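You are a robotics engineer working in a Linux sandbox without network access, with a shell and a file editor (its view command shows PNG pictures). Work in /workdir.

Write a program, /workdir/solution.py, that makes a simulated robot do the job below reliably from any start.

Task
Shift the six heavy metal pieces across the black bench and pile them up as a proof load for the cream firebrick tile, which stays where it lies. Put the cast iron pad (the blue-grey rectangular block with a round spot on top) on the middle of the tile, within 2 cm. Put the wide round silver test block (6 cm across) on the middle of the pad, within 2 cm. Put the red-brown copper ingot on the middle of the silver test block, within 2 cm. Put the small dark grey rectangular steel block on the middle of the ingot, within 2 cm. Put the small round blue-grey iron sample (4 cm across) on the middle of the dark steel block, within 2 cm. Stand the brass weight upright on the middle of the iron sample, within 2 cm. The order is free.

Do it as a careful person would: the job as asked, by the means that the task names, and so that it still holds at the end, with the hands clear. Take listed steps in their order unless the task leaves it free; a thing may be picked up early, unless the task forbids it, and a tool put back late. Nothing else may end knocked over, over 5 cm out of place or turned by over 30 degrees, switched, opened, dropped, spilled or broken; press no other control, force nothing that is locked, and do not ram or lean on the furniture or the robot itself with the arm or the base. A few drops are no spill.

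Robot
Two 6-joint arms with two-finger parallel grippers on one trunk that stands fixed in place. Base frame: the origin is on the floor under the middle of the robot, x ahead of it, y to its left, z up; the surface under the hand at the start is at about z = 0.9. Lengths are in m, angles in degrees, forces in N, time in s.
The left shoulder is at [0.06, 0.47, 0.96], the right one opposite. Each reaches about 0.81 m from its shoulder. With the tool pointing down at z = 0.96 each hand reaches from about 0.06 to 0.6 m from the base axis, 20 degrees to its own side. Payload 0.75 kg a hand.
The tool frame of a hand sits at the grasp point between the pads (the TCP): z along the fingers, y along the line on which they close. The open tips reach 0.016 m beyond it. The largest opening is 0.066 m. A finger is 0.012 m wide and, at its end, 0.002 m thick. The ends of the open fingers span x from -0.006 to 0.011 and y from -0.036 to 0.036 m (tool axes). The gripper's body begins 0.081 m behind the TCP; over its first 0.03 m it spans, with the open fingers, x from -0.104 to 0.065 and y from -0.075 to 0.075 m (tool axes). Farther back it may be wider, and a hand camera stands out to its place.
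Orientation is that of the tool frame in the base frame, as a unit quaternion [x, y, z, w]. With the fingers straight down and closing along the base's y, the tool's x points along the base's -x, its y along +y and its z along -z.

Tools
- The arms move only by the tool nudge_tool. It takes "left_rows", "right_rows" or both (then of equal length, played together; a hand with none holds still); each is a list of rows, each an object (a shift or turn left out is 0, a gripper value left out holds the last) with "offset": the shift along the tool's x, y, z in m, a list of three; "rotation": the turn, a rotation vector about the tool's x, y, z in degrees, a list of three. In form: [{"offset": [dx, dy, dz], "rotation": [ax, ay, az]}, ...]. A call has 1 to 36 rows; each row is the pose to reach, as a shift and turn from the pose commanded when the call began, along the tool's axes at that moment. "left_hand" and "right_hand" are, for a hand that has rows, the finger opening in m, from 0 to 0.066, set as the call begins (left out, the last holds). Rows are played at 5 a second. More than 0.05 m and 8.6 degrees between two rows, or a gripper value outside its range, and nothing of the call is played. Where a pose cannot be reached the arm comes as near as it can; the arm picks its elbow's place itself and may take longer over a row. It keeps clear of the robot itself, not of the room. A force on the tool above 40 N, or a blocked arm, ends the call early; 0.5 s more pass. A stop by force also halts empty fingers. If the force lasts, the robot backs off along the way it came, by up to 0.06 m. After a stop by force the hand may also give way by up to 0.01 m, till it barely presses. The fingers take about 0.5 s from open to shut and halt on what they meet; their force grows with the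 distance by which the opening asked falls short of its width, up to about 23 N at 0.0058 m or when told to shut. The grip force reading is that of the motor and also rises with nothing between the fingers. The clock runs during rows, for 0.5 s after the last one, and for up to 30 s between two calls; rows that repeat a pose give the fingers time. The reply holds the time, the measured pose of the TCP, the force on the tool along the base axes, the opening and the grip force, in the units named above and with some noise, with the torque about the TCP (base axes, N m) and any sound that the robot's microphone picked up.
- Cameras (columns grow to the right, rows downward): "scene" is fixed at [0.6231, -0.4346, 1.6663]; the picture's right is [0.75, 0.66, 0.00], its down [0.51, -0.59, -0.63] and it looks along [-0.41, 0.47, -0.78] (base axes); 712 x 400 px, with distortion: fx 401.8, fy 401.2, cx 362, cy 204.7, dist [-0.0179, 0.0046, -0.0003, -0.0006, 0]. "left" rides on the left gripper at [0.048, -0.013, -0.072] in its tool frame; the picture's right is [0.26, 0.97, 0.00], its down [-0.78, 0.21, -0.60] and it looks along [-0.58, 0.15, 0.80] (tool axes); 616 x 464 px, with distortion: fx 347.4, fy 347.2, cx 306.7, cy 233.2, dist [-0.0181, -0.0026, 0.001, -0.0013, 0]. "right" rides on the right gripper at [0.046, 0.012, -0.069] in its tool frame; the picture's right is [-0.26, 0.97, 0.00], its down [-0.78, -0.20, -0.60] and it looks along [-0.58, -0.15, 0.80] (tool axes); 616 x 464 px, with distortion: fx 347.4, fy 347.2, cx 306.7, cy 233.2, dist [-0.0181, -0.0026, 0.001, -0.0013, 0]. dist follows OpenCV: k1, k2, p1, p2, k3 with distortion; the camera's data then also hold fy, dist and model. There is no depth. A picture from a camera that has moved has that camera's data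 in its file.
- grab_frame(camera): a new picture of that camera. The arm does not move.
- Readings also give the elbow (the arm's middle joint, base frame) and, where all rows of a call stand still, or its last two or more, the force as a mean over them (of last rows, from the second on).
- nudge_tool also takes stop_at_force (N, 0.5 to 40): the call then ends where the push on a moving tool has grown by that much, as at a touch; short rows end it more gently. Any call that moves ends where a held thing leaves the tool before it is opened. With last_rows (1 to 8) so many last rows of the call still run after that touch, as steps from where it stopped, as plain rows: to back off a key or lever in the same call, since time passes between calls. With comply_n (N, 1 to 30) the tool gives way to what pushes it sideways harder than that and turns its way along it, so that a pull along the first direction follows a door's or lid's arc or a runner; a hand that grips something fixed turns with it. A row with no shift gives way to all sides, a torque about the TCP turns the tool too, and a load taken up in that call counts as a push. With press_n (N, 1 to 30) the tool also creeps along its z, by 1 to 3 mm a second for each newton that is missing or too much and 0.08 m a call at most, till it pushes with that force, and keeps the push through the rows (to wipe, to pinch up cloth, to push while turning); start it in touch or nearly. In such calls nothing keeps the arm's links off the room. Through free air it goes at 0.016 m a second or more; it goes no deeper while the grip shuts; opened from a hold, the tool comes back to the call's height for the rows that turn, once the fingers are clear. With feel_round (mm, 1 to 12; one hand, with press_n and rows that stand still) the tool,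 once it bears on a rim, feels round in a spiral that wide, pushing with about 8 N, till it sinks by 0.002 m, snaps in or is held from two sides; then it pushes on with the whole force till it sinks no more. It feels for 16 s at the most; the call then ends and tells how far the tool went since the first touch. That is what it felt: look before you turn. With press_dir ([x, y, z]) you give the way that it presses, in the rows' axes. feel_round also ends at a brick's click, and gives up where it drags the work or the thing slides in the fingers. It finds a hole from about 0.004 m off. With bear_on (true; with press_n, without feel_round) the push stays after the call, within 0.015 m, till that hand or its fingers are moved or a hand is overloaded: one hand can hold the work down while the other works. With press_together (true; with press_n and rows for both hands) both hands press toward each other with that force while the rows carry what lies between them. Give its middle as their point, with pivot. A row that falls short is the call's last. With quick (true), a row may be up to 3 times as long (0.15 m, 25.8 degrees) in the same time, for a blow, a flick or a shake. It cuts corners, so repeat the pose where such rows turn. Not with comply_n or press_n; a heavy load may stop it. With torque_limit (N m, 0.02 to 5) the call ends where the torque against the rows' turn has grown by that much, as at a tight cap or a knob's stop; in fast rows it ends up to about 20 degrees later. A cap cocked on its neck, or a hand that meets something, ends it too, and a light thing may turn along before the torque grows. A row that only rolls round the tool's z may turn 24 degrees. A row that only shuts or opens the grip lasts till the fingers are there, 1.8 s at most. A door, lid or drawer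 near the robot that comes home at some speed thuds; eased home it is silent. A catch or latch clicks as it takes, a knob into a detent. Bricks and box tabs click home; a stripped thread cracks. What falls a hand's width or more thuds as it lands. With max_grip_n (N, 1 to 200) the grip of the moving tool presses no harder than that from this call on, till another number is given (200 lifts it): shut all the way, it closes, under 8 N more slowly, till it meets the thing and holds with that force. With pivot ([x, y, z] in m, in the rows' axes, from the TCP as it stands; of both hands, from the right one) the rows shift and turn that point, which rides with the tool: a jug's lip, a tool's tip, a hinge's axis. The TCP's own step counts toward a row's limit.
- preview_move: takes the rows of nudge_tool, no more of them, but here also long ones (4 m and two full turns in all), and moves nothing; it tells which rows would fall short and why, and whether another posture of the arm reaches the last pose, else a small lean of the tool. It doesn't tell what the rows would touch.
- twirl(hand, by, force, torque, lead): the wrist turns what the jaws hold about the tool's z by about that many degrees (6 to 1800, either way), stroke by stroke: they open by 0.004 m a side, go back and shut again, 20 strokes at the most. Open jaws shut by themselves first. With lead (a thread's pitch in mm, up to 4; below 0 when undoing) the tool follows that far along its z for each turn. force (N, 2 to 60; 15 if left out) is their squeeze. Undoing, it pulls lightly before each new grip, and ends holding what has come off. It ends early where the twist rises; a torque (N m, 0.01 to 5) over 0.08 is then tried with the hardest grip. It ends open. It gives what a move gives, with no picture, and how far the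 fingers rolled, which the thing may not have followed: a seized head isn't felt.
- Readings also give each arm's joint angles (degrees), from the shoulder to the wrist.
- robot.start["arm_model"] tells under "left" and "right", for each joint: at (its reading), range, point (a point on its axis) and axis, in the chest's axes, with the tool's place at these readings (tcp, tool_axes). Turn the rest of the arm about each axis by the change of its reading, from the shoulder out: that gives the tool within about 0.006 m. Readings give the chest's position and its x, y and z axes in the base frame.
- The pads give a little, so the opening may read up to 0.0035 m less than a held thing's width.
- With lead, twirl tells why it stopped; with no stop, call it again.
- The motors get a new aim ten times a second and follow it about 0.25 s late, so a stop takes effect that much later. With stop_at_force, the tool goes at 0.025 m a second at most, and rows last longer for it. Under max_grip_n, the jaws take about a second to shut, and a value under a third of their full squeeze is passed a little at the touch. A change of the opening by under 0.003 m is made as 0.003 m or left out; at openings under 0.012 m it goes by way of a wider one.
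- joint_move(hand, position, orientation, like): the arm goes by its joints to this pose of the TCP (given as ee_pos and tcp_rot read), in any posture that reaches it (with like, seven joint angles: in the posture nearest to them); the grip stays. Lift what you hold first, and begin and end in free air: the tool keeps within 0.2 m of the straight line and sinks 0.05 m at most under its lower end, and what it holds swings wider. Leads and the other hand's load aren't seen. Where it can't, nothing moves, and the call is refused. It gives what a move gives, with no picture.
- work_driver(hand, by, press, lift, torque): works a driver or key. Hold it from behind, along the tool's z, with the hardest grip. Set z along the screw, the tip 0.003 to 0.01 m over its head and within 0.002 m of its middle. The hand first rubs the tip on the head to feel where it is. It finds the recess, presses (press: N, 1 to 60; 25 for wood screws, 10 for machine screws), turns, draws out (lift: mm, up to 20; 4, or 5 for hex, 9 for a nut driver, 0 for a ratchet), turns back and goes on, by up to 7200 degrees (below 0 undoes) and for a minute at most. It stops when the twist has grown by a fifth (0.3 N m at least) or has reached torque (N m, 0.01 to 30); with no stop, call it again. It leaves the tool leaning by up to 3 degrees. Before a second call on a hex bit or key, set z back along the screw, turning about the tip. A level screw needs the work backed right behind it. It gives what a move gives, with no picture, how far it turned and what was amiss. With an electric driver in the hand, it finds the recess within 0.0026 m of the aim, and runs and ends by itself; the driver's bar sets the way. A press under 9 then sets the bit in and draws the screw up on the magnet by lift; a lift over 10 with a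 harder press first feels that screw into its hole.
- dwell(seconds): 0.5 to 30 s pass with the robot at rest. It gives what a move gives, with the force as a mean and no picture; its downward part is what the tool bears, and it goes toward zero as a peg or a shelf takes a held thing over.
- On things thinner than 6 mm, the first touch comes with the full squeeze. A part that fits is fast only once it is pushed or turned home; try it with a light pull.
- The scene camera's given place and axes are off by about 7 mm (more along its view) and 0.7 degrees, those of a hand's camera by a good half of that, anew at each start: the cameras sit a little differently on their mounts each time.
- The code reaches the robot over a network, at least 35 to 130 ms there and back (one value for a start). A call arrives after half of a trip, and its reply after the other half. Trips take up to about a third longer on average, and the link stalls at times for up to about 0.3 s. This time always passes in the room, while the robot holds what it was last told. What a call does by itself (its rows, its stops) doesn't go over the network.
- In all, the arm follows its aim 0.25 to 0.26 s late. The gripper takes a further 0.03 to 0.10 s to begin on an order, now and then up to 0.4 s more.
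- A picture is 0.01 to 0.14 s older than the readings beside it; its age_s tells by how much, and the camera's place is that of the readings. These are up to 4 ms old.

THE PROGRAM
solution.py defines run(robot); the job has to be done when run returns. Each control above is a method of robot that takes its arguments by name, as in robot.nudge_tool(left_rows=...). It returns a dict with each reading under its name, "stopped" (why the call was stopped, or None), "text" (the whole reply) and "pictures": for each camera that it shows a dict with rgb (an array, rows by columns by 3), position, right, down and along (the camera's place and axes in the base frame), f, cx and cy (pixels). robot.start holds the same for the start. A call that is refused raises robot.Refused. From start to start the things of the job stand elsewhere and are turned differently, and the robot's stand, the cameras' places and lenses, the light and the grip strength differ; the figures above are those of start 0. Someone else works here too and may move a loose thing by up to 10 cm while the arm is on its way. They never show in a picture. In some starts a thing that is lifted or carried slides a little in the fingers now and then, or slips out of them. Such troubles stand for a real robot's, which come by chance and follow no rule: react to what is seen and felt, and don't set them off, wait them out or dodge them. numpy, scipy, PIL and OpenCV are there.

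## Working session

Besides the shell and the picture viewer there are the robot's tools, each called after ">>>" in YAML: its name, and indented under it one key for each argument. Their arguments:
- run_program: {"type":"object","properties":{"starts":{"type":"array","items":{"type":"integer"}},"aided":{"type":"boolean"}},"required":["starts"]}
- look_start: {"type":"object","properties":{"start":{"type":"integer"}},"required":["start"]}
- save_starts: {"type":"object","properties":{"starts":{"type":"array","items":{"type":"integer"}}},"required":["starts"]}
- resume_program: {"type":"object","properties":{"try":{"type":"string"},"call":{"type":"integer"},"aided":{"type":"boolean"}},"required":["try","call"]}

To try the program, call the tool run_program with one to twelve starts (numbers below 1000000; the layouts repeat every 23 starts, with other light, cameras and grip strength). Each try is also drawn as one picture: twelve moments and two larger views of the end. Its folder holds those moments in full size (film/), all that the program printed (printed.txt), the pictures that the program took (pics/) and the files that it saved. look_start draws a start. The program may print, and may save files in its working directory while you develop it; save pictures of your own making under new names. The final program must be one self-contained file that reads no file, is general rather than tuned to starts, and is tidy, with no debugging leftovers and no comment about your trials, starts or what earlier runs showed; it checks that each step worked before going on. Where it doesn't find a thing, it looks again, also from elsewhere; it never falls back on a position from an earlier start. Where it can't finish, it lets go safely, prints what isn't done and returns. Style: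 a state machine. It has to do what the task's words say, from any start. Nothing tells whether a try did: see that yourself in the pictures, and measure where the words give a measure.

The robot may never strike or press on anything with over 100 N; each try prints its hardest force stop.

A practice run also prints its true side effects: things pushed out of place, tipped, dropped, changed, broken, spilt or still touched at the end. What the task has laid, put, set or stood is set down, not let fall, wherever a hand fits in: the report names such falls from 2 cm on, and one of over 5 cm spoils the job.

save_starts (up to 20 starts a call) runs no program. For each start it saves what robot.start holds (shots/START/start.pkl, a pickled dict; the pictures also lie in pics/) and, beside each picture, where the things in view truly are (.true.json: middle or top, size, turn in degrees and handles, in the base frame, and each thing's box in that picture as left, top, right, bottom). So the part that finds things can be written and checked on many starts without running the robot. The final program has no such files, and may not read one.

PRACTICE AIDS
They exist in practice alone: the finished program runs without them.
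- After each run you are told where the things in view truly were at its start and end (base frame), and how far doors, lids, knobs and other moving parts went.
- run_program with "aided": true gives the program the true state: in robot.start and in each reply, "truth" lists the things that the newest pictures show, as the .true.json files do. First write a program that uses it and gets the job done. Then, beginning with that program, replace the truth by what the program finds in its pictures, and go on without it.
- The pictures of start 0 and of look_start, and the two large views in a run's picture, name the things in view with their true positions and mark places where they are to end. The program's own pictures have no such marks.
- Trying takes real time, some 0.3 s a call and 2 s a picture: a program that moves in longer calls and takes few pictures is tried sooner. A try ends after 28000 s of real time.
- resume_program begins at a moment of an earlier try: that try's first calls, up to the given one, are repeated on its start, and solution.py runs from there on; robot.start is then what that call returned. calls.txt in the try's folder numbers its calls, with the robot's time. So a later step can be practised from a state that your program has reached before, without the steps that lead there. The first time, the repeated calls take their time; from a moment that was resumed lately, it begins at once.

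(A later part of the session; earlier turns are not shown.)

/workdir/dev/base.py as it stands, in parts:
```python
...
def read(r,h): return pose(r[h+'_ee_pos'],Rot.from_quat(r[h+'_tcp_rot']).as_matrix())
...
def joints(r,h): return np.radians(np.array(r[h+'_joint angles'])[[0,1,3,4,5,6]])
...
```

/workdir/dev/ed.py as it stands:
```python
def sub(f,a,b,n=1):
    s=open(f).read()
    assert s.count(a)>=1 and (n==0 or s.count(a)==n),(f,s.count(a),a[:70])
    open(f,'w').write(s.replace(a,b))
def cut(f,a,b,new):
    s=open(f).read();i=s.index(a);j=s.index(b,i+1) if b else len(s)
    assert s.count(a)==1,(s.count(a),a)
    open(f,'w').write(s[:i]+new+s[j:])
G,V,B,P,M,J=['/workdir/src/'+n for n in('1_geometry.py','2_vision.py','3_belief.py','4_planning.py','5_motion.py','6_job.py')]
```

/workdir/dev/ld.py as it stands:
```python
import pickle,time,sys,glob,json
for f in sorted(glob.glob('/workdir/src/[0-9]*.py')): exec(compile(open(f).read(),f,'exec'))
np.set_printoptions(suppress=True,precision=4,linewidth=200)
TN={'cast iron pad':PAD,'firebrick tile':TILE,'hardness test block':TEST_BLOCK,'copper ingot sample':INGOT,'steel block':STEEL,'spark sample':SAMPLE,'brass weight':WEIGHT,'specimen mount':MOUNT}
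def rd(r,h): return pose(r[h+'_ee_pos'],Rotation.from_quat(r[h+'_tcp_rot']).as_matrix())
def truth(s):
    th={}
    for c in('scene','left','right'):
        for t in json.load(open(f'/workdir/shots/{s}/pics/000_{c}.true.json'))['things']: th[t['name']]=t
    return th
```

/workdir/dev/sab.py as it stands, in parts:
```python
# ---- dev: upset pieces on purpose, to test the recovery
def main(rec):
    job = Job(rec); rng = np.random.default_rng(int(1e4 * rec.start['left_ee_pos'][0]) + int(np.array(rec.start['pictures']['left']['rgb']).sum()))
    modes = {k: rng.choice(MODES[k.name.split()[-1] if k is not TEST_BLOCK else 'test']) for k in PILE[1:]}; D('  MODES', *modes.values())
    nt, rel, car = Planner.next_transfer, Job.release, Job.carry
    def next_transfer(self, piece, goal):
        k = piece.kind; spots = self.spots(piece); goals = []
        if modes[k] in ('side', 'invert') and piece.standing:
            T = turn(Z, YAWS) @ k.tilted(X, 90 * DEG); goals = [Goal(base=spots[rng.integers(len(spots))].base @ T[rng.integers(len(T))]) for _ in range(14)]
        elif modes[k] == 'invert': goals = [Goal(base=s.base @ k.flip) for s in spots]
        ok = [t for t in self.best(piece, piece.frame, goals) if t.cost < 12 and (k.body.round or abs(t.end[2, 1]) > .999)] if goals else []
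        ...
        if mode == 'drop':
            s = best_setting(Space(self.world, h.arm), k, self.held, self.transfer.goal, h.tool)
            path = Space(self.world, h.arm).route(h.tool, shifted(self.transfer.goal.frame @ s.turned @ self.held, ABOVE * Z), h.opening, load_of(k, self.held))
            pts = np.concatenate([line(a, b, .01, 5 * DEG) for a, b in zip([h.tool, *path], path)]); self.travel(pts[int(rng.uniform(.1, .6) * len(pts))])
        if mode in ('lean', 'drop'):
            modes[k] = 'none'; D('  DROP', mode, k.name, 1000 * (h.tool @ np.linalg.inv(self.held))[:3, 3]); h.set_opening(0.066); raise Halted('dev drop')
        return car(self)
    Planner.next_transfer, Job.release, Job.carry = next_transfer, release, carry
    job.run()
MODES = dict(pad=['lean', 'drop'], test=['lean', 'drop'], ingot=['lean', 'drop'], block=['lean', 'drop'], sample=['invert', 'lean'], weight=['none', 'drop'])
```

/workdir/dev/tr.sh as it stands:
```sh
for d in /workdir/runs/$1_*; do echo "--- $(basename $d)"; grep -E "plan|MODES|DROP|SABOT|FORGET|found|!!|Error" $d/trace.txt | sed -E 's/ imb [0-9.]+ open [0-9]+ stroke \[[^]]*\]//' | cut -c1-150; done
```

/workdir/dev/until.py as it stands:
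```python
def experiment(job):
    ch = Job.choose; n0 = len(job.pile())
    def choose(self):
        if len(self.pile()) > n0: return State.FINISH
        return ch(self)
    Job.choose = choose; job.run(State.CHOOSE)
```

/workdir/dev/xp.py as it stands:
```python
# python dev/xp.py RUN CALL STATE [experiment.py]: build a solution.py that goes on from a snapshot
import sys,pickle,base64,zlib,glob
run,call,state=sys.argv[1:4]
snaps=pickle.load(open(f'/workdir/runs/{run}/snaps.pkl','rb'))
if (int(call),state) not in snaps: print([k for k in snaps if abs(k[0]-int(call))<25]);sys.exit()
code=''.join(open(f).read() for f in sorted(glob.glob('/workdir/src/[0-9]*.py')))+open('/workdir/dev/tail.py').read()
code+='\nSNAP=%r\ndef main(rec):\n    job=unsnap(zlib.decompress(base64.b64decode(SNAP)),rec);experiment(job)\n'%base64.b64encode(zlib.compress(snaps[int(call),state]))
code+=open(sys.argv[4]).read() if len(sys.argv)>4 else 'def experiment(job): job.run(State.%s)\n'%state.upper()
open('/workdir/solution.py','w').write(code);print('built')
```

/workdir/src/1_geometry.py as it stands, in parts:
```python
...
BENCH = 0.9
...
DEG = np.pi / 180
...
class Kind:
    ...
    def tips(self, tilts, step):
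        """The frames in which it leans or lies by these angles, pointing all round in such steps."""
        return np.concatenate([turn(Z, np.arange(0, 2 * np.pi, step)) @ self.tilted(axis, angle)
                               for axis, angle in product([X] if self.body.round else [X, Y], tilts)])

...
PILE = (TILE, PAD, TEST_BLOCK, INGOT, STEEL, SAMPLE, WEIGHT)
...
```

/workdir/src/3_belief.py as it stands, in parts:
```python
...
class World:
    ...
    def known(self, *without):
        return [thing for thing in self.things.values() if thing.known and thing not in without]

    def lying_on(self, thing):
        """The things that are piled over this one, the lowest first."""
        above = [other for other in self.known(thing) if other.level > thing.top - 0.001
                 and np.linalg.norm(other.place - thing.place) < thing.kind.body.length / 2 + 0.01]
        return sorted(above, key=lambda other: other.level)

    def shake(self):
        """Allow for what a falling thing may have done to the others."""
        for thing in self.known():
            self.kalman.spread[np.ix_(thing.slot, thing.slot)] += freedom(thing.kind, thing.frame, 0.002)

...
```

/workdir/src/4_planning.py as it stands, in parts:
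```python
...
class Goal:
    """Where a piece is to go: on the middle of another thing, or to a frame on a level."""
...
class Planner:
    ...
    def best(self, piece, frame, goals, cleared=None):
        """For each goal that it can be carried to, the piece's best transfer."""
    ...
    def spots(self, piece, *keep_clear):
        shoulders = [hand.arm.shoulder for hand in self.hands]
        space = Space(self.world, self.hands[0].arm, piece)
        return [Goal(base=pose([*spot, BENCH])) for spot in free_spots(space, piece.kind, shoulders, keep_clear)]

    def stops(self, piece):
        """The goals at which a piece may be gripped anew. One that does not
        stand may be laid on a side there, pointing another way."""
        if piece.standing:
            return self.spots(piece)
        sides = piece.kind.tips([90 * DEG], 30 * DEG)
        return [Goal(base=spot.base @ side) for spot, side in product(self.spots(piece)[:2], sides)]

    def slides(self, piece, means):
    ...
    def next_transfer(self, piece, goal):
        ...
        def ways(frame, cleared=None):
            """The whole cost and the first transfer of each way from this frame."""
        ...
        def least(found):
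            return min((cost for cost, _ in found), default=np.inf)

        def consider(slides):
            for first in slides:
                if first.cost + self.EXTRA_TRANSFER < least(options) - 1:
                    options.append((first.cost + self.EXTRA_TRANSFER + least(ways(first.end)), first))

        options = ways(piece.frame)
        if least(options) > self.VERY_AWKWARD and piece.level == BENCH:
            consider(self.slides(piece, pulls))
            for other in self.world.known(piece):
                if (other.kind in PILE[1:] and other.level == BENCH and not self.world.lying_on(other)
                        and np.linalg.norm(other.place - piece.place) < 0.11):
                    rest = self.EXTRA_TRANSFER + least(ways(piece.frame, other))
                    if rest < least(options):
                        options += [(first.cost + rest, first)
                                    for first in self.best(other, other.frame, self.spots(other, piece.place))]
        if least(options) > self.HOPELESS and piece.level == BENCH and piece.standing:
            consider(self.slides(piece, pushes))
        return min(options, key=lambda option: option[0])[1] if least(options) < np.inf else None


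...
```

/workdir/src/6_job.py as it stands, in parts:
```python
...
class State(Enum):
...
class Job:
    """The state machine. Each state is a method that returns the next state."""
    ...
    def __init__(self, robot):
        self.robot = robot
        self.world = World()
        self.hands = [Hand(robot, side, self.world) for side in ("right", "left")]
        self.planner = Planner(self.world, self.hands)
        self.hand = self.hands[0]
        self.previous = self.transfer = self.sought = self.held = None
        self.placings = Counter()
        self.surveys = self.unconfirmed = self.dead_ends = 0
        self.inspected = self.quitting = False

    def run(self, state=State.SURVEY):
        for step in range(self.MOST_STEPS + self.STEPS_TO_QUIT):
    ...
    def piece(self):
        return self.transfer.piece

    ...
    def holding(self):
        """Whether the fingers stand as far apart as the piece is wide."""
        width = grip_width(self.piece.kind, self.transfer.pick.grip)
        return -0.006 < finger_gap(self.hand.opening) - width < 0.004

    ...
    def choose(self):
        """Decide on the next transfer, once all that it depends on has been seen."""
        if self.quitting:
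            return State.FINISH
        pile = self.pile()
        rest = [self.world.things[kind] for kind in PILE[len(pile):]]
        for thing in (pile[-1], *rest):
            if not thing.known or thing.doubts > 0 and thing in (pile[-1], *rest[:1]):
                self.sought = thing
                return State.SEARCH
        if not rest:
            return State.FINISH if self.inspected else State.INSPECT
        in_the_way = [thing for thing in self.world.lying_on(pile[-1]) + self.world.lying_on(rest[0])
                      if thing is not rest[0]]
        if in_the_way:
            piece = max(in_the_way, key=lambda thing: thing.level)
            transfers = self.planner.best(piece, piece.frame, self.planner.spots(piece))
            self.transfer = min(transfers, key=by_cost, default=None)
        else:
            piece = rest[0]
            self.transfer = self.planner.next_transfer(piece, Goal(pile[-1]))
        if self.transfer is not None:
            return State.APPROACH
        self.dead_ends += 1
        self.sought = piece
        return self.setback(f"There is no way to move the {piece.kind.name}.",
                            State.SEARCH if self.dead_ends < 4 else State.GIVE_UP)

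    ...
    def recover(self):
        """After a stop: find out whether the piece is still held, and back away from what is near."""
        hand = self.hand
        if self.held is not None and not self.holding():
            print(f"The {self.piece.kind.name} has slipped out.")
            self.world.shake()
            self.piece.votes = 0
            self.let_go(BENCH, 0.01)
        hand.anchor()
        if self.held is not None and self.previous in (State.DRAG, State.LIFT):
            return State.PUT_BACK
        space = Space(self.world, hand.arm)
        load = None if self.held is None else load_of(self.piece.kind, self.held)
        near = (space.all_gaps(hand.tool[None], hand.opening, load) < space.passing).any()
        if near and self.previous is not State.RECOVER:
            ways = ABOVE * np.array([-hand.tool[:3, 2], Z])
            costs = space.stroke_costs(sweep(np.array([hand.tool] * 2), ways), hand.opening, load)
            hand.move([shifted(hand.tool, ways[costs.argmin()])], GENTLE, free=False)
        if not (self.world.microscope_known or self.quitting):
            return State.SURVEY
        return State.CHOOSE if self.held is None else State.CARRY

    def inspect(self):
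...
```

```bash
cd /workdir; export OMP_NUM_THREADS=1 OPENBLAS_NUM_THREADS=1; cat > /tmp/e4.py <<'E'
exec(open('dev/ed.py').read())
sub(J,'''        hand = self.hand
        if self.held is not None and not self.holding():
            print(f"The {self.piece.kind.name} has slipped out.")
            self.world.shake()
            self.piece.votes = 0
''','''        hand = self.hand
        slipped = self.held is not None and not self.holding()
        if slipped:
            print(f"The {self.piece.kind.name} has slipped out.")
            self.world.shake()
            self.sought, self.piece.votes = self.piece, 0
''')
sub(J,'''        if not (self.world.microscope_known or self.quitting):
            return State.SURVEY
        return State.CHOOSE if self.held is None else State.CARRY
''','''        if self.held is not None:
            return State.CARRY
        if self.quitting:
            return State.FINISH
        if not self.world.microscope_known:
            return State.SURVEY
        return State.SEARCH if slipped else State.CHOOSE
''')
sub(J,'''        if self.transfer is not None:
            return State.APPROACH
        self.dead_ends += 1
        self.sought = piece
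''','''        if self.transfer is not None:
            self.dead_ends = 0
            return State.APPROACH
        self.dead_ends += 1
        self.sought = max([piece, *self.world.neighbours(piece)], key=lambda thing: thing.doubts)
''')
sub(B,'''    def shake(self):''','''    def neighbours(self, thing):
        """The pieces that lie free on the bench near this one."""
        return [other for other in self.known(thing) if other.kind in PILE[1:] and other.level == BENCH
                and not self.lying_on(other) and np.linalg.norm(other.place - thing.place) < 0.11]

    def shake(self):''')
sub(P,'''            for other in self.world.known(piece):
                if (other.kind in PILE[1:] and other.level == BENCH and not self.world.lying_on(other)
                        and np.linalg.norm(other.place - piece.place) < 0.11):
                    rest = self.EXTRA_TRANSFER + least(ways(piece.frame, other))
                    if rest < least(options):
                        options += [(first.cost + rest, first)
                                    for first in self.best(other, other.frame, self.spots(other, piece.place))]
''','''            for other in self.world.neighbours(piece):
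                rest = self.EXTRA_TRANSFER + least(ways(piece.frame, other))
                if rest < least(options):
                    options += [(first.cost + rest, first)
                                for first in self.best(other, other.frame, self.stops(other, piece.place))]
''')
sub(P,'''    def stops(self, piece):''','''    def stops(self, piece, *keep_clear):''')
sub(P,'''        if piece.standing:
            return self.spots(piece)
        sides = piece.kind.tips([90 * DEG], 30 * DEG)
        return [Goal(base=spot.base @ side) for spot, side in product(self.spots(piece)[:2], sides)]
''','''        spots = self.spots(piece, *keep_clear)
        if piece.standing:
            return spots
        return [Goal(base=spot.base @ side) for spot, side in product(spots[:2], piece.kind.tips([90 * DEG], 30 * DEG))]
''')
sub(J,'''            transfers = self.planner.best(piece, piece.frame, self.planner.spots(piece))
''','''            transfers = self.planner.best(piece, piece.frame, self.planner.stops(piece))
''')
E
python /tmp/e4.py; sed -i 's/^def main(rec):$/def main(rec): sabotage(Job(rec), rec, State.SURVEY)\ndef sabotage(job, rec, state):/; s/^    job = Job(rec); rng/    rng/; s/^    job.run()/    job.run(state)/' dev/sab.py; python - <<'E'
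s=open('/workdir/dev/sab.py').read()
s=s.replace("def main(rec): sabotage(Job(rec), rec, State.SURVEY)\n","").replace("+ int(np.array(rec.start['pictures']['left']['rgb']).sum())","+ (int(np.array(rec.start['pictures']['left']['rgb']).sum()) if state is State.SURVEY else 0)").replace("int(1e4 * rec.start['left_ee_pos'][0])","int(1e4 * job.hands[0].joints[1])")
open('/workdir/dev/inv.py','w').write(s+"MODES = dict(pad=['none'], test=['none'], ingot=['none'], block=['none'], sample=['invert'], weight=['none'])\ndef experiment(job): sabotage(job, job.robot, State.CHOOSE)\n")
open('/workdir/dev/sab.py','w').write(s+"def main(rec): sabotage(Job(rec), rec, State.SURVEY)\n")
E
grep -B1 "plan iron" runs/029_start42/trace.txt | head -2 | cut -c1-80; grep -A8 "DROP lean copper" runs/029_start41/trace.txt | cut -c1-120
```

```text
== choose #266 t=501
  plan iron sample left cost 4.7 yaw -0 tilt 50 imb 0.0 open 60 stroke [ 0.  0. 
  DROP lean copper ingot [345.  -42.4 936.3]
  opening 66.0 -> 66.0 moved [0.2 0.9 0.6]
!! A move has ended early: dev drop
== recover #98 t=174
== choose #99 t=174
  plan cast iron pad right cost 3.5 yaw 37 tilt 30 imb 2.8 open 58 stroke [ -0. -22.   0.] to [ 386.1 -230.6] 
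== approach #99 t=174
  move r 2 to [ 352.3 -234.3  983.5] miss [ 0.6 -1.1 -0.4] ang 0.4
  look#102 casp:S1.0 braw:S1.9 
```

```bash
cd /workdir; export OMP_NUM_THREADS=1 OPENBLAS_NUM_THREADS=1; python dev/xp.py 029_start42 265 choose dev/inv.py
```

```text
built
```

>>> resume_program:
  try: "029_start42"
  call: 265

```text
start 42: the program ran to its end; ended at 2348 s after 900 calls; force stops 0; side effects: kept coin tipped; kept coin is still touched; picture: runs/030_start42/film.png
truly, at the start (base frame, m): cast iron pad middle [0.378, -0.248, 0.91], turned -90.0 degrees; firebrick tile middle [0.311, -0.086, 0.916], turned -93.0 degrees; hardness test block middle [0.315, 0.029, 0.907], turned -90.0 degrees; copper ingot sample middle [0.477, -0.205, 0.911], turned -90.0 degrees; steel block middle [0.339, 0.104, 0.912], turned -68.0 degrees; spark sample middle [0.339, 0.179, 0.909], turned -75.0 degrees; brass weight middle [0.469, -0.12, 0.929], turned 151.0 degrees; microscope lamp knob middle [0.379, 0.11, 0.94], turned to 0.0 degrees (shut 0.0, open 120.0); metallurgical microscope photo button middle [0.385, 0.048, 0.946], slid to -0.0 (shut 0.0, open 0.004); metallurgical microscope power switch middle [0.385, 0.0, 0.941], turned to -0.0 degrees (shut 0.0, open 24.0); specimen mount middle [0.32, 0.259, 0.91], turned -110.0 degrees; focus knob middle [0.46, -0.04, 0.948], turned to 0.0 degrees (shut 0.0, open 270.0); objective turret middle [0.617, 0.058, 1.017], turned to 0.0 degrees (shut 0.0, open 120.0); specimen dryer heat switch middle [0.455, 0.37, 0.943], turned to -0.0 degrees (shut 0.0, open 24.0); specimen dryer power switch middle [0.455, 0.42, 0.943], turned to -0.0 degrees (shut 0.0, open 24.0); dishes drawer middle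 [0.515, 0.02, 0.764], slid to 0.0 (shut 0.0, open 0.44)
truly, at the end (base frame, m): cast iron pad middle [0.308, -0.083, 0.942], turned -99.0 degrees; firebrick tile middle [0.31, -0.086, 0.916], turned -93.0 degrees; hardness test block middle [0.309, -0.083, 0.959], turned -19.0 degrees; copper ingot sample middle [0.308, -0.082, 0.978], turned -70.0 degrees; steel block middle [0.309, -0.081, 1.001], turned -69.0 degrees; spark sample middle [0.316, 0.077, 0.943], turned -87.0 degrees; brass weight middle [0.469, -0.12, 0.929], turned 151.0 degrees; microscope lamp knob middle [0.379, 0.11, 0.94], turned to 0.0 degrees (shut 0.0, open 120.0); metallurgical microscope power switch middle [0.385, 0.0, 0.941], turned to -0.0 degrees (shut 0.0, open 24.0); specimen mount middle [0.32, 0.259, 0.91], turned -110.0 degrees; focus knob middle [0.46, -0.04, 0.948], turned to 0.0 degrees (shut 0.0, open 270.0); dishes drawer middle [0.515, 0.02, 0.764], slid to 0.0 (shut 0.0, open 0.44); objective turret middle [0.617, 0.058, 1.017], turned to 0.0 degrees (shut 0.0, open 120.0); specimen dryer heat switch middle [0.455, 0.37, 0.943], turned to -0.0 degrees (shut 0.0, open 24.0); specimen dryer power switch middle [0.455, 0.42, 0.943], turned to -0.0 degrees (shut 0.0, open 24.0)
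truly, parts that move: microscope lamp knob turns from 0 (shut) to 120 (open) degrees: 0 at the start, 0 to 0 on the way, 0 at the end; metallurgical microscope photo button slides from 0 (shut) to 4 (open) mm: -0 at the start, -0 to -0 on the way, -0 at the end; metallurgical microscope power switch turns from 0 (shut) to 24 (open) degrees: -0 at the start, -0 to -0 on the way, -0 at the end; focus knob turns from 0 (shut) to 270 (open) degrees: 0 at the start, 0 to 0 on the way, 0 at the end; objective turret turns from 0 (shut) to 120 (open) degrees: 0 at the start, 0 to 0 on the way, 0 at the end; specimen dryer heat switch turns from 0 (shut) to 24 (open) degrees: -0 at the start, -0 to -0 on the way, -0 at the end; specimen dryer power switch turns from 0 (shut) to 24 (open) degrees: -0 at the start, -0 to -0 on the way, -0 at the end; dishes drawer slides from 0 (shut) to 440 (open) mm: 0 at the start, 0 to 0 on the way, 0 at the end
ay_rows
    before = self.joints; pr(self, tools, idle, opening, free)
                          ~~^^^^^^^^^^^^^^^^^^^^^^^^^^^^^^^^^^
  File "solution.py", line 1928, in follow
    self.send(commands + commands[-1:], opening)
    ~~~~~~~~~^^^^^^^^^^^^^^^^^^^^^^^^^^^^^^^^^^^
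  File "solution.py", line 1893, in send
    self.nudge(commands[index:index + MOST_ROWS], opening)
    ~~~~~~~~~~^^^^^^^^^^^^^^^^^^^^^^^^^^^^^^^^^^^^^^^^^^^^
  File "solution.py", line 1904, in nudge
    reply = self.robot.nudge_tool(**options)
  File "solution.py", line 2470, in f
    if len(s.log) > 900: raise SystemError('call budget')
                         ^^^^^^^^^^^^^^^^^^^^^^^^^^^^^^^^
SystemError: call budget
```

```bash
cd /workdir; bash dev/tr.sh 030 | cut -c1-150 | head -24
```

```text
--- 030_start42
  MODES none none none none invert none
  SABOTAGE
  plan iron sample left cost 3.2 yaw 120 tilt -30 to [326.   78.9] TIPPED [-0. -0.  1.] -> [-0.7 -0.7  0.1] lean 30 55.
  plan iron sample left cost 2.6 yaw -133 tilt 50 to [319.7  32.5] TIPPED [-0.7 -0.7  0.1] -> [0. 0. 1.] lean 36 50.
  SABOTAGE
  plan iron sample left cost 2.7 yaw 165 tilt -20 to [326.1 148.8] TIPPED [ 0. -0.  1.] -> [-0.7 -0.7  0.1] lean 20 63.
  found iron sample True [324.4 151.6 900. ] [-7.2 -6.9  1.2]
  plan iron sample left cost 2.7 yaw -136 tilt 50 to [319.9  32.3] TIPPED [-0.7 -0.7  0.1] -> [0. 0. 1.] lean 33 50.
  SABOTAGE
  plan iron sample left cost 2.4 yaw 165 tilt -20 to [326.2 178.6] TIPPED [ 0. -0.  1.] -> [-0.7 -0.7  0.1] lean 20 63.
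  plan iron sample left cost 2.8 yaw -132 tilt 50 to [319.8  32.4] TIPPED [-0.7 -0.7  0.1] -> [0. 0. 1.] lean 36 50.
  SABOTAGE
  plan iron sample left cost 5.3 yaw -30 tilt 40 to [324.3 110.2] TIPPED [-0.  0.  1.] -> [-0.5 -0.9  0.1] lean 40 45.
  plan iron sample left cost 2.8 yaw -120 tilt 50 to [319.9  32.3] TIPPED [-0.5 -0.8  0.1] -> [0. 0. 1.] lean 36 50.
  SABOTAGE
  plan iron sample left cost 2.7 yaw 165 tilt -20 to [326.2 148.6] TIPPED [-0.  0.  1.] -> [-0.7 -0.7  0.1] lean 20 63.
  found iron sample True [320.5 153.3 900. ] [-6.8 -7.2  1.2]
  plan iron sample left cost 2.5 yaw -133 tilt 50 to [320.2  32. ] TIPPED [-0.7 -0.7  0.1] -> [0. 0. 1.] lean 33 50.
  SABOTAGE
  plan iron sample left cost 3.4 yaw -30 tilt 40 to [326.5  78.4] TIPPED [-0.  0.  1.] -> [-0.7 -0.7  0.1] lean 40 45.
  plan iron sample left cost 2.6 yaw -134 tilt 50 to [320.2  32.1] TIPPED [-0.7 -0.7  0.1] -> [0. 0. 1.] lean 36 50.
  SABOTAGE
  plan iron sample left cost 3.1 yaw 165 tilt -20 to [326.4 108.4] TIPPED [-0.  0.  1.] -> [-0.7 -0.7  0.1] lean 20 64.
```

```bash
cd /workdir; export OMP_NUM_THREADS=1 OPENBLAS_NUM_THREADS=1; cp -r src /tmp/src_030; cat src/[0-9]*.py > solution.py; python -c "import solution" && echo ok; awk 'length>120{print FILENAME": "FNR": "length}' src/*.py; python -m pyflakes solution.py 2>&1 | head; python - <<'E'
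import ast,re,collections
s=open('/workdir/solution.py').read();t=ast.parse(s)
names=set()
for n in ast.walk(t):
    if isinstance(n,(ast.FunctionDef,ast.ClassDef)): names.add(n.name)
    elif isinstance(n,ast.Name) and isinstance(n.ctx,ast.Store): names.add(n.id)
    elif isinstance(n,ast.Attribute) and isinstance(n.ctx,ast.Store): names.add(n.attr)
    elif isinstance(n,ast.alias): names.add(n.asname or n.name)
loads=collections.Counter([n.id for n in ast.walk(t) if isinstance(n,ast.Name) and isinstance(n.ctx,ast.Load)]+[n.attr for n in ast.walk(t) if isinstance(n,ast.Attribute) and isinstance(n.ctx,ast.Load)])
print('never read:',sorted(n for n in names if not loads[n]))
for f in ast.walk(t):
    if isinstance(f,ast.FunctionDef):
        st={n.id for n in ast.walk(f) if isinstance(n,ast.Name) and isinstance(n.ctx,ast.Store)}|{a.arg for a in f.args.args}
        ld={n.id for n in ast.walk(f) if isinstance(n,ast.Name) and isinstance(n.ctx,ast.Load)}
        u=st-ld-{'_','self'}
        if u: print(f.name,u)
print(re.findall(r'.*(?:trial|debug|start \d|earlier run|open\(|pickle).*',s))
E
cat dev/t8.py | tail -22
```

```text
ok
python3.13: No module named pyflakes
never read: ['_', '__init__', 'approach', 'carry', 'choose', 'drag', 'give_up', 'inspect', 'lift', 'push', 'put_aside', 'put_back', 'recover', 'release', 'set_down']
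matches {'score'}
[]
        t=w.things[k];goal=Goal(w.things[sup])
        for it in range(5):
            tr=pl.next_transfer(t,goal) if t.known else None
            if tr is None: o+=' | %s NONE'%k.name;t.put(goal.frame,goal.support.top,.001);break
            p=tr.pick;kk=tr.piece.kind;sp=Space(w,tr.hand.arm);rest=pose((.235,1.06*tr.hand.arm.shoulder[1],1.15))@pointing_down(0,0)
            T=tr.piece.frame@p.grip
            r1=sp.route(rest,shifted(T,p.hover),p.opening)
            r2=tr.dragged or Space(w,tr.hand.arm,tr.piece).route(shifted(T,p.stroke),shifted(tr.end@p.grip,.04*Z),opening_for(grip_width(kk,p.grip)),load_of(kk,p.grip))
            o+=(' | ' if it==0 else ' ')+'%s %s %.1f'%(kk.name.split()[-1][:3] if kk is not STEEL else 'ste',tr.hand.side[0],tr.cost)
            if slant(p.grip)>15*DEG: o+=' t%.0f'%(slant(p.grip)/DEG)
            if imbalance(kk,p.grip)>.5: o+=' i%.0f'%imbalance(kk,p.grip)
            b=tr.hand.arm.solve(np.array([T,shifted(T,p.hover),tr.end@p.grip]))[:,2].min()/DEG
            if b<57: o+=' B%.0f'%b
            gs=[-sum(tr.hand.arm.torques(tr.hand.arm.solve(x),kk.mass))[1] for x in(T,tr.end@p.grip)]
            if max(gs)>10: o+=' G%.1f/%.1f'%tuple(gs)
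            if r1 is None: o+=' NOROUTE1'
            if r2 is None: o+=' NOROUTE2'
            f=tr.end;tr.piece.put(f,tr.goal.level,.001)
            for h in pl.hands: h.parked=h is not tr.hand
            if tr.goal.support: break
            o+=' %s%s>'%('PUSH' if p.pushing else 'DRAG',(1000*p.stroke[:2]).round()) if tr.dragged else ' >'
    print(o,'%.0fs'%(time.time()-t0),flush=True)
```

```bash
cd /workdir; export OMP_NUM_THREADS=1 OPENBLAS_NUM_THREADS=1; (timeout 500 python dev/t8.py $(seq 0 11) > /tmp/t8a.txt 2>&1 &) ; timeout 500 python dev/t8.py $(seq 12 22) > /tmp/t8b.txt 2>&1; sleep 20; cat /tmp/t8a.txt /tmp/t8b.txt | sed -E 's/ (t|i|B|G)[0-9./]+//g' | cut -c1-170
```

```text
 0 | pad r 0.2 | blo r 2.9 | ing r 0.8 | ste l 4.4 | sam l 0.2 > sam r 3.0 | wei r 3.4 8s
 1 | pad r 0.4 | blo r 2.0 | ing r 0.2 | ste l 4.9 | sam l 2.2 > sam r 1.8 | wei r 0.6 25s
 2 | pad r 0.1 | blo r 4.2 | ing r 0.1 | sam l 1.0 > ste l 10.0 | sam r 1.1 | wei r 0.6 27s
 3 | pad r 0.1 | blo r 2.6 | ing r 0.2 | ste l 1.0 DRAG[ -0. -80.]> ste r 3.7 | sam l 0.6 > sam r 1.3 | wei r 0.6 25s
 4 | pad r 0.4 | blo r 2.2 | ing r 0.2 | ste l 5.1 | sam l 0.3 > sam r 1.8 | wei r 1.5 9s
 5 | pad r 0.2 | blo r 6.4 DRAG[-32.  32.]> blo r 2.9 | ing r 1.4 | ste l 1.1 > ste r 5.3 | sam l 2.1 > sam r 1.8 | wei r 2.6 15s
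 6 | pad r 0.2 | blo r 5.0 | ing r 0.8 | ste l 1.4 DRAG[ -0. -80.]> ste r 4.8 | sam l 1.0 > sam r 1.8 | wei r 2.6 25s
 7 | pad r 0.4 | blo l 7.5 | ing r 5.4 | ste l 4.3 | sam l 0.2 > sam r 2.6 | wei r 1.5 13s
 8 | pad r 0.1 | blo r 1.6 | ing r 0.0 | ste l 1.9 > ste r 1.1 | sam l 5.0 DRAG[-57. -57.]> sam r 1.1 | wei r 0.2 8s
 9 | pad r 0.2 | blo r 2.0 | ing r 0.2 | ste l 4.7 | sam r 3.1 | wei r 1.4 9s
10 | pad r 1.1 | blo r 2.4 | ing r 2.8 | ste r 1.6 DRAG[-32. -32.]> ste r 3.1 | sam l 0.9 > sam r 2.1 | wei r 1.8 21s
11 | pad r 7.7 | blo r 2.1 | ing r 0.2 | ste l 7.1 DRAG[-16.  16.]> ste l 4.3 > ste r 4.0 | sam l 1.0 > sam r 1.1 | wei r 4.2 27s
12 | pad r 1.6 | blo l 6.5 | ing r 3.1 | ste l 7.9 DRAG[-32. -32.]> ste l 2.3 | sam l 1.4 | wei r 7.1 DRAG[-57. -57.]> wei r 3.0 16s
13 | pad r 0.8 | blo l 5.6 | ing r 1.1 | ste l 5.8 | sam l 2.1 | wei r 2.0 15s
14 | pad r 8.1 DRAG[ -0. -45.]> pad r 0.2 | blo l 4.2 | ing r 0.8 | ste l 5.9 | sam l 3.2 | wei r 3.0 16s
15 | pad r 0.3 | blo r 3.7 | ing r 0.6 | ste l 6.0 | sam l 0.7 > sam r 2.2 | wei r 2.6 10s
16 | pad r 2.7 | blo l 10.1 | ing r 1.1 | ste l 1.9 DRAG[-45.   0.]> ste l 2.1 | sam l 0.2 > sam l 2.6 | wei r 3.3 16s
17 | pad r 0.9 | blo r 9.0 | ing r 0.2 | ste r 5.7 DRAG[-32. -32.]> ste r 2.8 | sam l 1.9 > sam r 1.9 | wei r 1.4 18s
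18 | pad r 8.9 | blo r 1.5 | ing r 0.0 | ste l 0.7 > ste r 2.7 | sam l 0.6 > sam r 1.3 | wei r 1.2 11s
19 | pad r 0.1 | blo r 4.5 | ing r 0.2 | ste l 1.4 DRAG[-32. -32.]> ste r 3.0 | sam l 4.7 | wei r 1.0 19s
20 | pad r 1.7 | blo l 9.7 | ing r 4.1 PUSH[-88.  19.]> ing r 1.5 | ste l 6.4 | sam l 4.4 | wei r 2.1 DRAG[-57. -57.]> wei r 2.6 17s
21 | pad r 1.8 | blo r 3.7 | ing r 4.8 DRAG[-80.   0.]> ing r 1.5 | ste l 16.7 | sam l 1.9 DRAG[-32. -32.]> sam l 0.7 > sam r 3.1 | wei r 1.2 DRAG[-57. -57.]> wei r 2.6 4
22 | pad r 0.9 | blo l 7.2 DRAG[-32.  32.]> blo r 4.9 | ing r 0.9 | ste r 12.0 DRAG[-45.   0.]> ste r 5.2 | sam l 1.5 > sam r 3.3 | wei r 4.7 30s
```

>>> run_program:
  starts: [112,113,114,115,116,117,118,119,120,121,122,123]

```text
start 112: the program ran to its end; ended at 511 s after 275 calls; force stops 0; side effects: none; picture: runs/031_start112/film.png
truly, at the start (base frame, m): cast iron pad middle [0.431, -0.241, 0.91], turned -90.0 degrees; firebrick tile middle [0.403, -0.054, 0.916], turned 151.0 degrees; hardness test block middle [0.398, 0.05, 0.907], turned -90.0 degrees; copper ingot sample middle [0.615, -0.206, 0.911], turned -90.0 degrees; steel block middle [0.343, 0.117, 0.912], turned 12.0 degrees; spark sample middle [0.387, 0.183, 0.909], turned -106.0 degrees; brass weight middle [0.585, -0.029, 0.929], turned 140.0 degrees; metallurgical microscope power switch middle [0.435, 0.1, 0.941], turned to -0.0 degrees (shut 0.0, open 24.0); metallurgical microscope photo button middle [0.435, 0.148, 0.946], slid to -0.0 (shut 0.0, open 0.004); microscope lamp knob middle [0.429, 0.21, 0.94], turned to 0.0 degrees (shut 0.0, open 120.0); focus knob middle [0.51, 0.06, 0.948], turned to 0.0 degrees (shut 0.0, open 270.0); specimen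 mount middle [0.403, 0.28, 0.91], turned -110.0 degrees; objective turret middle [0.667, 0.158, 1.017], turned to 0.0 degrees (shut 0.0, open 120.0)
truly, at the end (base frame, m): cast iron pad middle [0.403, -0.053, 0.942], turned 16.0 degrees; firebrick tile middle [0.403, -0.054, 0.916], turned 151.0 degrees; hardness test block middle [0.404, -0.053, 0.959], turned -107.0 degrees; copper ingot sample middle [0.405, -0.053, 0.978], turned -89.0 degrees; steel block middle [0.405, -0.053, 1.001], turned -43.0 degrees; spark sample middle [0.406, -0.053, 1.023], turned -175.0 degrees; brass weight middle [0.403, -0.054, 1.061], turned 171.0 degrees; specimen dryer power switch middle [0.505, 0.52, 0.943], turned to -0.0 degrees (shut 0.0, open 24.0); ultrasonic bath power switch middle [0.494, 0.647, 0.945], turned to -0.0 degrees (shut 0.0, open 24.0); specimen mount middle [0.403, 0.28, 0.91], turned -110.0 degrees; microscope lamp knob middle [0.429, 0.21, 0.94], turned to 0.0 degrees (shut 0.0, open 120.0); bath timer knob middle [0.488, 0.745, 0.943], turned to 0.0 degrees (shut 0.0, open 120.0)
truly, parts that move: metallurgical microscope power switch turns from 0 (shut) to 24 (open) degrees: -0 at the start, -0 to -0 on the way, -0 at the end; metallurgical microscope photo button slides from 0 (shut) to 4 (open) mm: -0 at the start, -0 to -0 on the way, -0 at the end; microscope lamp knob turns from 0 (shut) to 120 (open) degrees: 0 at the start, 0 to 0 on the way, 0 at the end; focus knob turns from 0 (shut) to 270 (open) degrees: 0 at the start, 0 to 0 on the way, 0 at the end; objective turret turns from 0 (shut) to 120 (open) degrees: 0 at the start, 0 to 0 on the way, 0 at the end; specimen dryer power switch turns from 0 (shut) to 24 (open) degrees: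 -0 at the start, -0 to -0 on the way, -0 at the end; ultrasonic bath power switch turns from 0 (shut) to 24 (open) degrees: -0 at the start, -0 to -0 on the way, -0 at the end; bath timer knob turns from 0 (shut) to 120 (open) degrees: 0 at the start, 0 to 0 on the way, 0 at the end
A move has ended early: stopped in row 6 (left hand): the held thing left the tool; the commanded pose is now the measured one
The silver test block has slipped out.
The pile is complete.

start 113: the program ran to its end; ended at 532 s after 274 calls; force stops 0; side effects: none; picture: runs/031_start113/film.png
truly, at the start (base frame, m): cast iron pad middle [0.442, -0.23, 0.91], turned -90.0 degrees; firebrick tile middle [0.458, -0.091, 0.916], turned -27.0 degrees; hardness test block middle [0.403, 0.032, 0.907], turned 5.0 degrees; copper ingot sample middle [0.594, -0.234, 0.911], turned -90.0 degrees; steel block middle [0.45, 0.105, 0.912], turned -4.0 degrees; spark sample middle [0.451, 0.183, 0.909], turned 33.0 degrees; brass weight middle [0.674, -0.176, 0.929], turned 170.0 degrees; metallurgical microscope photo button middle [0.484, 0.098, 0.946], slid to -0.0 (shut 0.0, open 0.004); metallurgical microscope power switch middle [0.485, 0.05, 0.941], turned to -0.0 degrees (shut 0.0, open 24.0); microscope lamp knob middle [0.479, 0.16, 0.94], turned to 0.0 degrees (shut 0.0, open 120.0); specimen mount middle [0.42, 0.252, 0.91], turned -110.0 degrees; focus knob middle [0.56, 0.01, 0.948], turned to 0.0 degrees (shut 0.0, open 270.0)
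truly, at the end (base frame, m): cast iron pad middle [0.457, -0.09, 0.942], turned -162.0 degrees; firebrick tile middle [0.458, -0.091, 0.916], turned -27.0 degrees; hardness test block middle [0.459, -0.09, 0.959], turned -8.0 degrees; copper ingot sample middle [0.459, -0.088, 0.978], turned -102.0 degrees; steel block middle [0.46, -0.088, 1.001], turned -42.0 degrees; spark sample middle [0.464, -0.088, 1.023], turned 6.0 degrees; brass weight middle [0.463, -0.087, 1.061], turned -172.0 degrees; specimen dryer power switch middle [0.555, 0.47, 0.943], turned to -0.0 degrees (shut 0.0, open 24.0); ultrasonic bath power switch middle [0.544, 0.597, 0.945], turned to -0.0 degrees (shut 0.0, open 24.0); specimen mount middle [0.42, 0.252, 0.91], turned -110.0 degrees; bath timer knob middle [0.538, 0.695, 0.943], turned to 0.0 degrees (shut 0.0, open 120.0)
truly, parts that move: metallurgical microscope photo button slides from 0 (shut) to 4 (open) mm: -0 at the start, -0 to -0 on the way, -0 at the end; metallurgical microscope power switch turns from 0 (shut) to 24 (open) degrees: -0 at the start, -0 to -0 on the way, -0 at the end; microscope lamp knob turns from 0 (shut) to 120 (open) degrees: 0 at the start, 0 to 0 on the way, 0 at the end; focus knob turns from 0 (shut) to 270 (open) degrees: 0 at the start, 0 to 0 on the way, 0 at the end; specimen dryer power switch turns from 0 (shut) to 24 (open) degrees: -0 at the start, -0 to -0 on the way, -0 at the end; ultrasonic bath power switch turns from 0 (shut) to 24 (open) degrees: -0 at the start, -0 to -0 on the way, -0 at the end; bath timer knob turns from 0 (shut) to 120 (open) degrees: 0 at the start, 0 to 0 on the way, 0 at the end; specimen dryer heat switch turns from 0 (shut) to 24 (open) degrees: -0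 at the start, -0 to -0 on the way, -0 at the end
The pile is complete.

start 114: the program ran to its end; ended at 538 s after 270 calls; force stops 0; side effects: none; picture: runs/031_start114/film.png
truly, at the start (base frame, m): cast iron pad middle [0.431, -0.205, 0.91], turned -90.0 degrees; firebrick tile middle [0.428, -0.084, 0.916], turned 25.0 degrees; hardness test block middle [0.455, 0.025, 0.907], turned 76.0 degrees; copper ingot sample middle [0.528, -0.236, 0.911], turned -90.0 degrees; steel block middle [0.454, 0.112, 0.912], turned 56.0 degrees; spark sample middle [0.435, 0.192, 0.909], turned -178.0 degrees; brass weight middle [0.595, -0.108, 0.929], turned -1.0 degrees; metallurgical microscope photo button middle [0.485, 0.098, 0.946], slid to -0.0 (shut 0.0, open 0.004); microscope lamp knob middle [0.479, 0.16, 0.94], turned to 0.0 degrees (shut 0.0, open 120.0); metallurgical microscope power switch middle [0.485, 0.05, 0.941], turned to -0.0 degrees (shut 0.0, open 24.0); specimen mount middle [0.42, 0.265, 0.91], turned -110.0 degrees; focus knob middle [0.56, 0.01, 0.948], turned to 0.0 degrees (shut 0.0, open 270.0)
truly, at the end (base frame, m): cast iron pad middle [0.429, -0.084, 0.942], turned -140.0 degrees; firebrick tile middle [0.428, -0.084, 0.916], turned 25.0 degrees; hardness test block middle [0.429, -0.083, 0.959], turned 76.0 degrees; copper ingot sample middle [0.431, -0.082, 0.978], turned -109.0 degrees; steel block middle [0.431, -0.082, 1.001], turned 71.0 degrees; spark sample middle [0.433, -0.082, 1.023], turned 164.0 degrees; brass weight middle [0.433, -0.081, 1.061], turned 26.0 degrees; specimen mount middle [0.42, 0.265, 0.91], turned -110.0 degrees; bath timer knob middle [0.538, 0.695,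 0.943], turned to 0.0 degrees (shut 0.0, open 120.0)
truly, parts that move: metallurgical microscope photo button slides from 0 (shut) to 4 (open) mm: -0 at the start, -0 to -0 on the way, -0 at the end; microscope lamp knob turns from 0 (shut) to 120 (open) degrees: 0 at the start, 0 to 0 on the way, 0 at the end; metallurgical microscope power switch turns from 0 (shut) to 24 (open) degrees: -0 at the start, -0 to -0 on the way, -0 at the end; focus knob turns from 0 (shut) to 270 (open) degrees: 0 at the start, 0 to 0 on the way, 0 at the end; specimen dryer heat switch turns from 0 (shut) to 24 (open) degrees: -0 at the start, -0 to -0 on the way, -0 at the end; bath timer knob turns from 0 (shut) to 120 (open) degrees: 0 at the start, 0 to 0 on the way, 0 at the end; dryer fan turns from 0 (shut) to 360 (open) degrees: 0 at the start, 0 to 0 on the way, 0 at the end; specimen dryer power switch turns from 0 (shut) to 24 (open) degrees: -0 at the start, -0 to -0 on the way, -0 at the end
The cast iron pad does not show where it is expected.
The pile is complete.

start 115: the program ran to its end; ended at 545 s after 272 calls; force stops 0; side effects: none; picture: runs/031_start115/film.png
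truly, at the start (base frame, m): cast iron pad middle [0.412, -0.193, 0.91], turned -90.0 degrees; firebrick tile middle [0.321, -0.069, 0.916], turned -81.0 degrees; hardness test block middle [0.303, 0.068, 0.907], turned 17.0 degrees; copper ingot sample middle [0.505, -0.175, 0.911], turned -90.0 degrees; steel block middle [0.293, 0.151, 0.912], turned 116.0 degrees; spark sample middle [0.294, 0.227, 0.909], turned -76.0 degrees; brass weight middle [0.579, -0.095, 0.929], turned -21.0 degrees; metallurgical microscope photo button middle [0.385, 0.098, 0.946], slid to -0.0 (shut 0.0, open 0.004); microscope lamp knob middle [0.379, 0.16, 0.94], turned to 0.0 degrees (shut 0.0, open 120.0); metallurgical microscope power switch middle [0.385, 0.05, 0.941], turned to -0.0 degrees (shut 0.0, open 24.0); focus knob middle [0.46, 0.01, 0.948], turned to 0.0 degrees (shut 0.0, open 270.0); specimen mount middle [0.32, 0.295, 0.91], turned -110.0 degrees; objective turret middle [0.617, 0.108, 1.017], turned to 0.0 degrees (shut 0.0, open 120.0); specimen dryer heat switch middle [0.455, 0.42, 0.943], turned to -0.0 degrees (shut 0.0, open 24.0); dishes drawer middle [0.515, 0.07, 0.764], slid to 0.0 (shut 0.0, open 0.44); specimen dryer power switch middle [0.455, 0.47, 0.943], turned to -0.0 degrees (shut 0.0, open 24.0)
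truly, at the end (base frame, m): cast iron pad middle [0.32, -0.067, 0.942], turned -81.0 degrees; firebrick tile middle [0.321, -0.069, 0.916], turned -81.0 degrees; hardness test block middle [0.321, -0.066, 0.959], turned 11.0 degrees; copper ingot sample middle [0.32, -0.065, 0.978], turned -67.0 degrees; steel block middle [0.32, -0.066, 1.001], turned 53.0 degrees; spark sample middle [0.321, -0.065, 1.023], turned -82.0 degrees; brass weight middle [0.321, -0.065, 1.061], turned 12.0 degrees; specimen dryer power switch middle [0.455, 0.47, 0.943], turned to -0.0 degrees (shut 0.0, open 24.0); ultrasonic bath power switch middle [0.444, 0.597, 0.945], turned to -0.0 degrees (shut 0.0, open 24.0); specimen dryer heat switch middle [0.455, 0.42, 0.943], turned to -0.0 degrees (shut 0.0, open 24.0); specimen mount middle [0.32, 0.295, 0.91], turned -110.0 degrees; dryer fan middle [0.55, 0.43, 0.982], turned to 0.0 degrees (shut 0.0, open 360.0)
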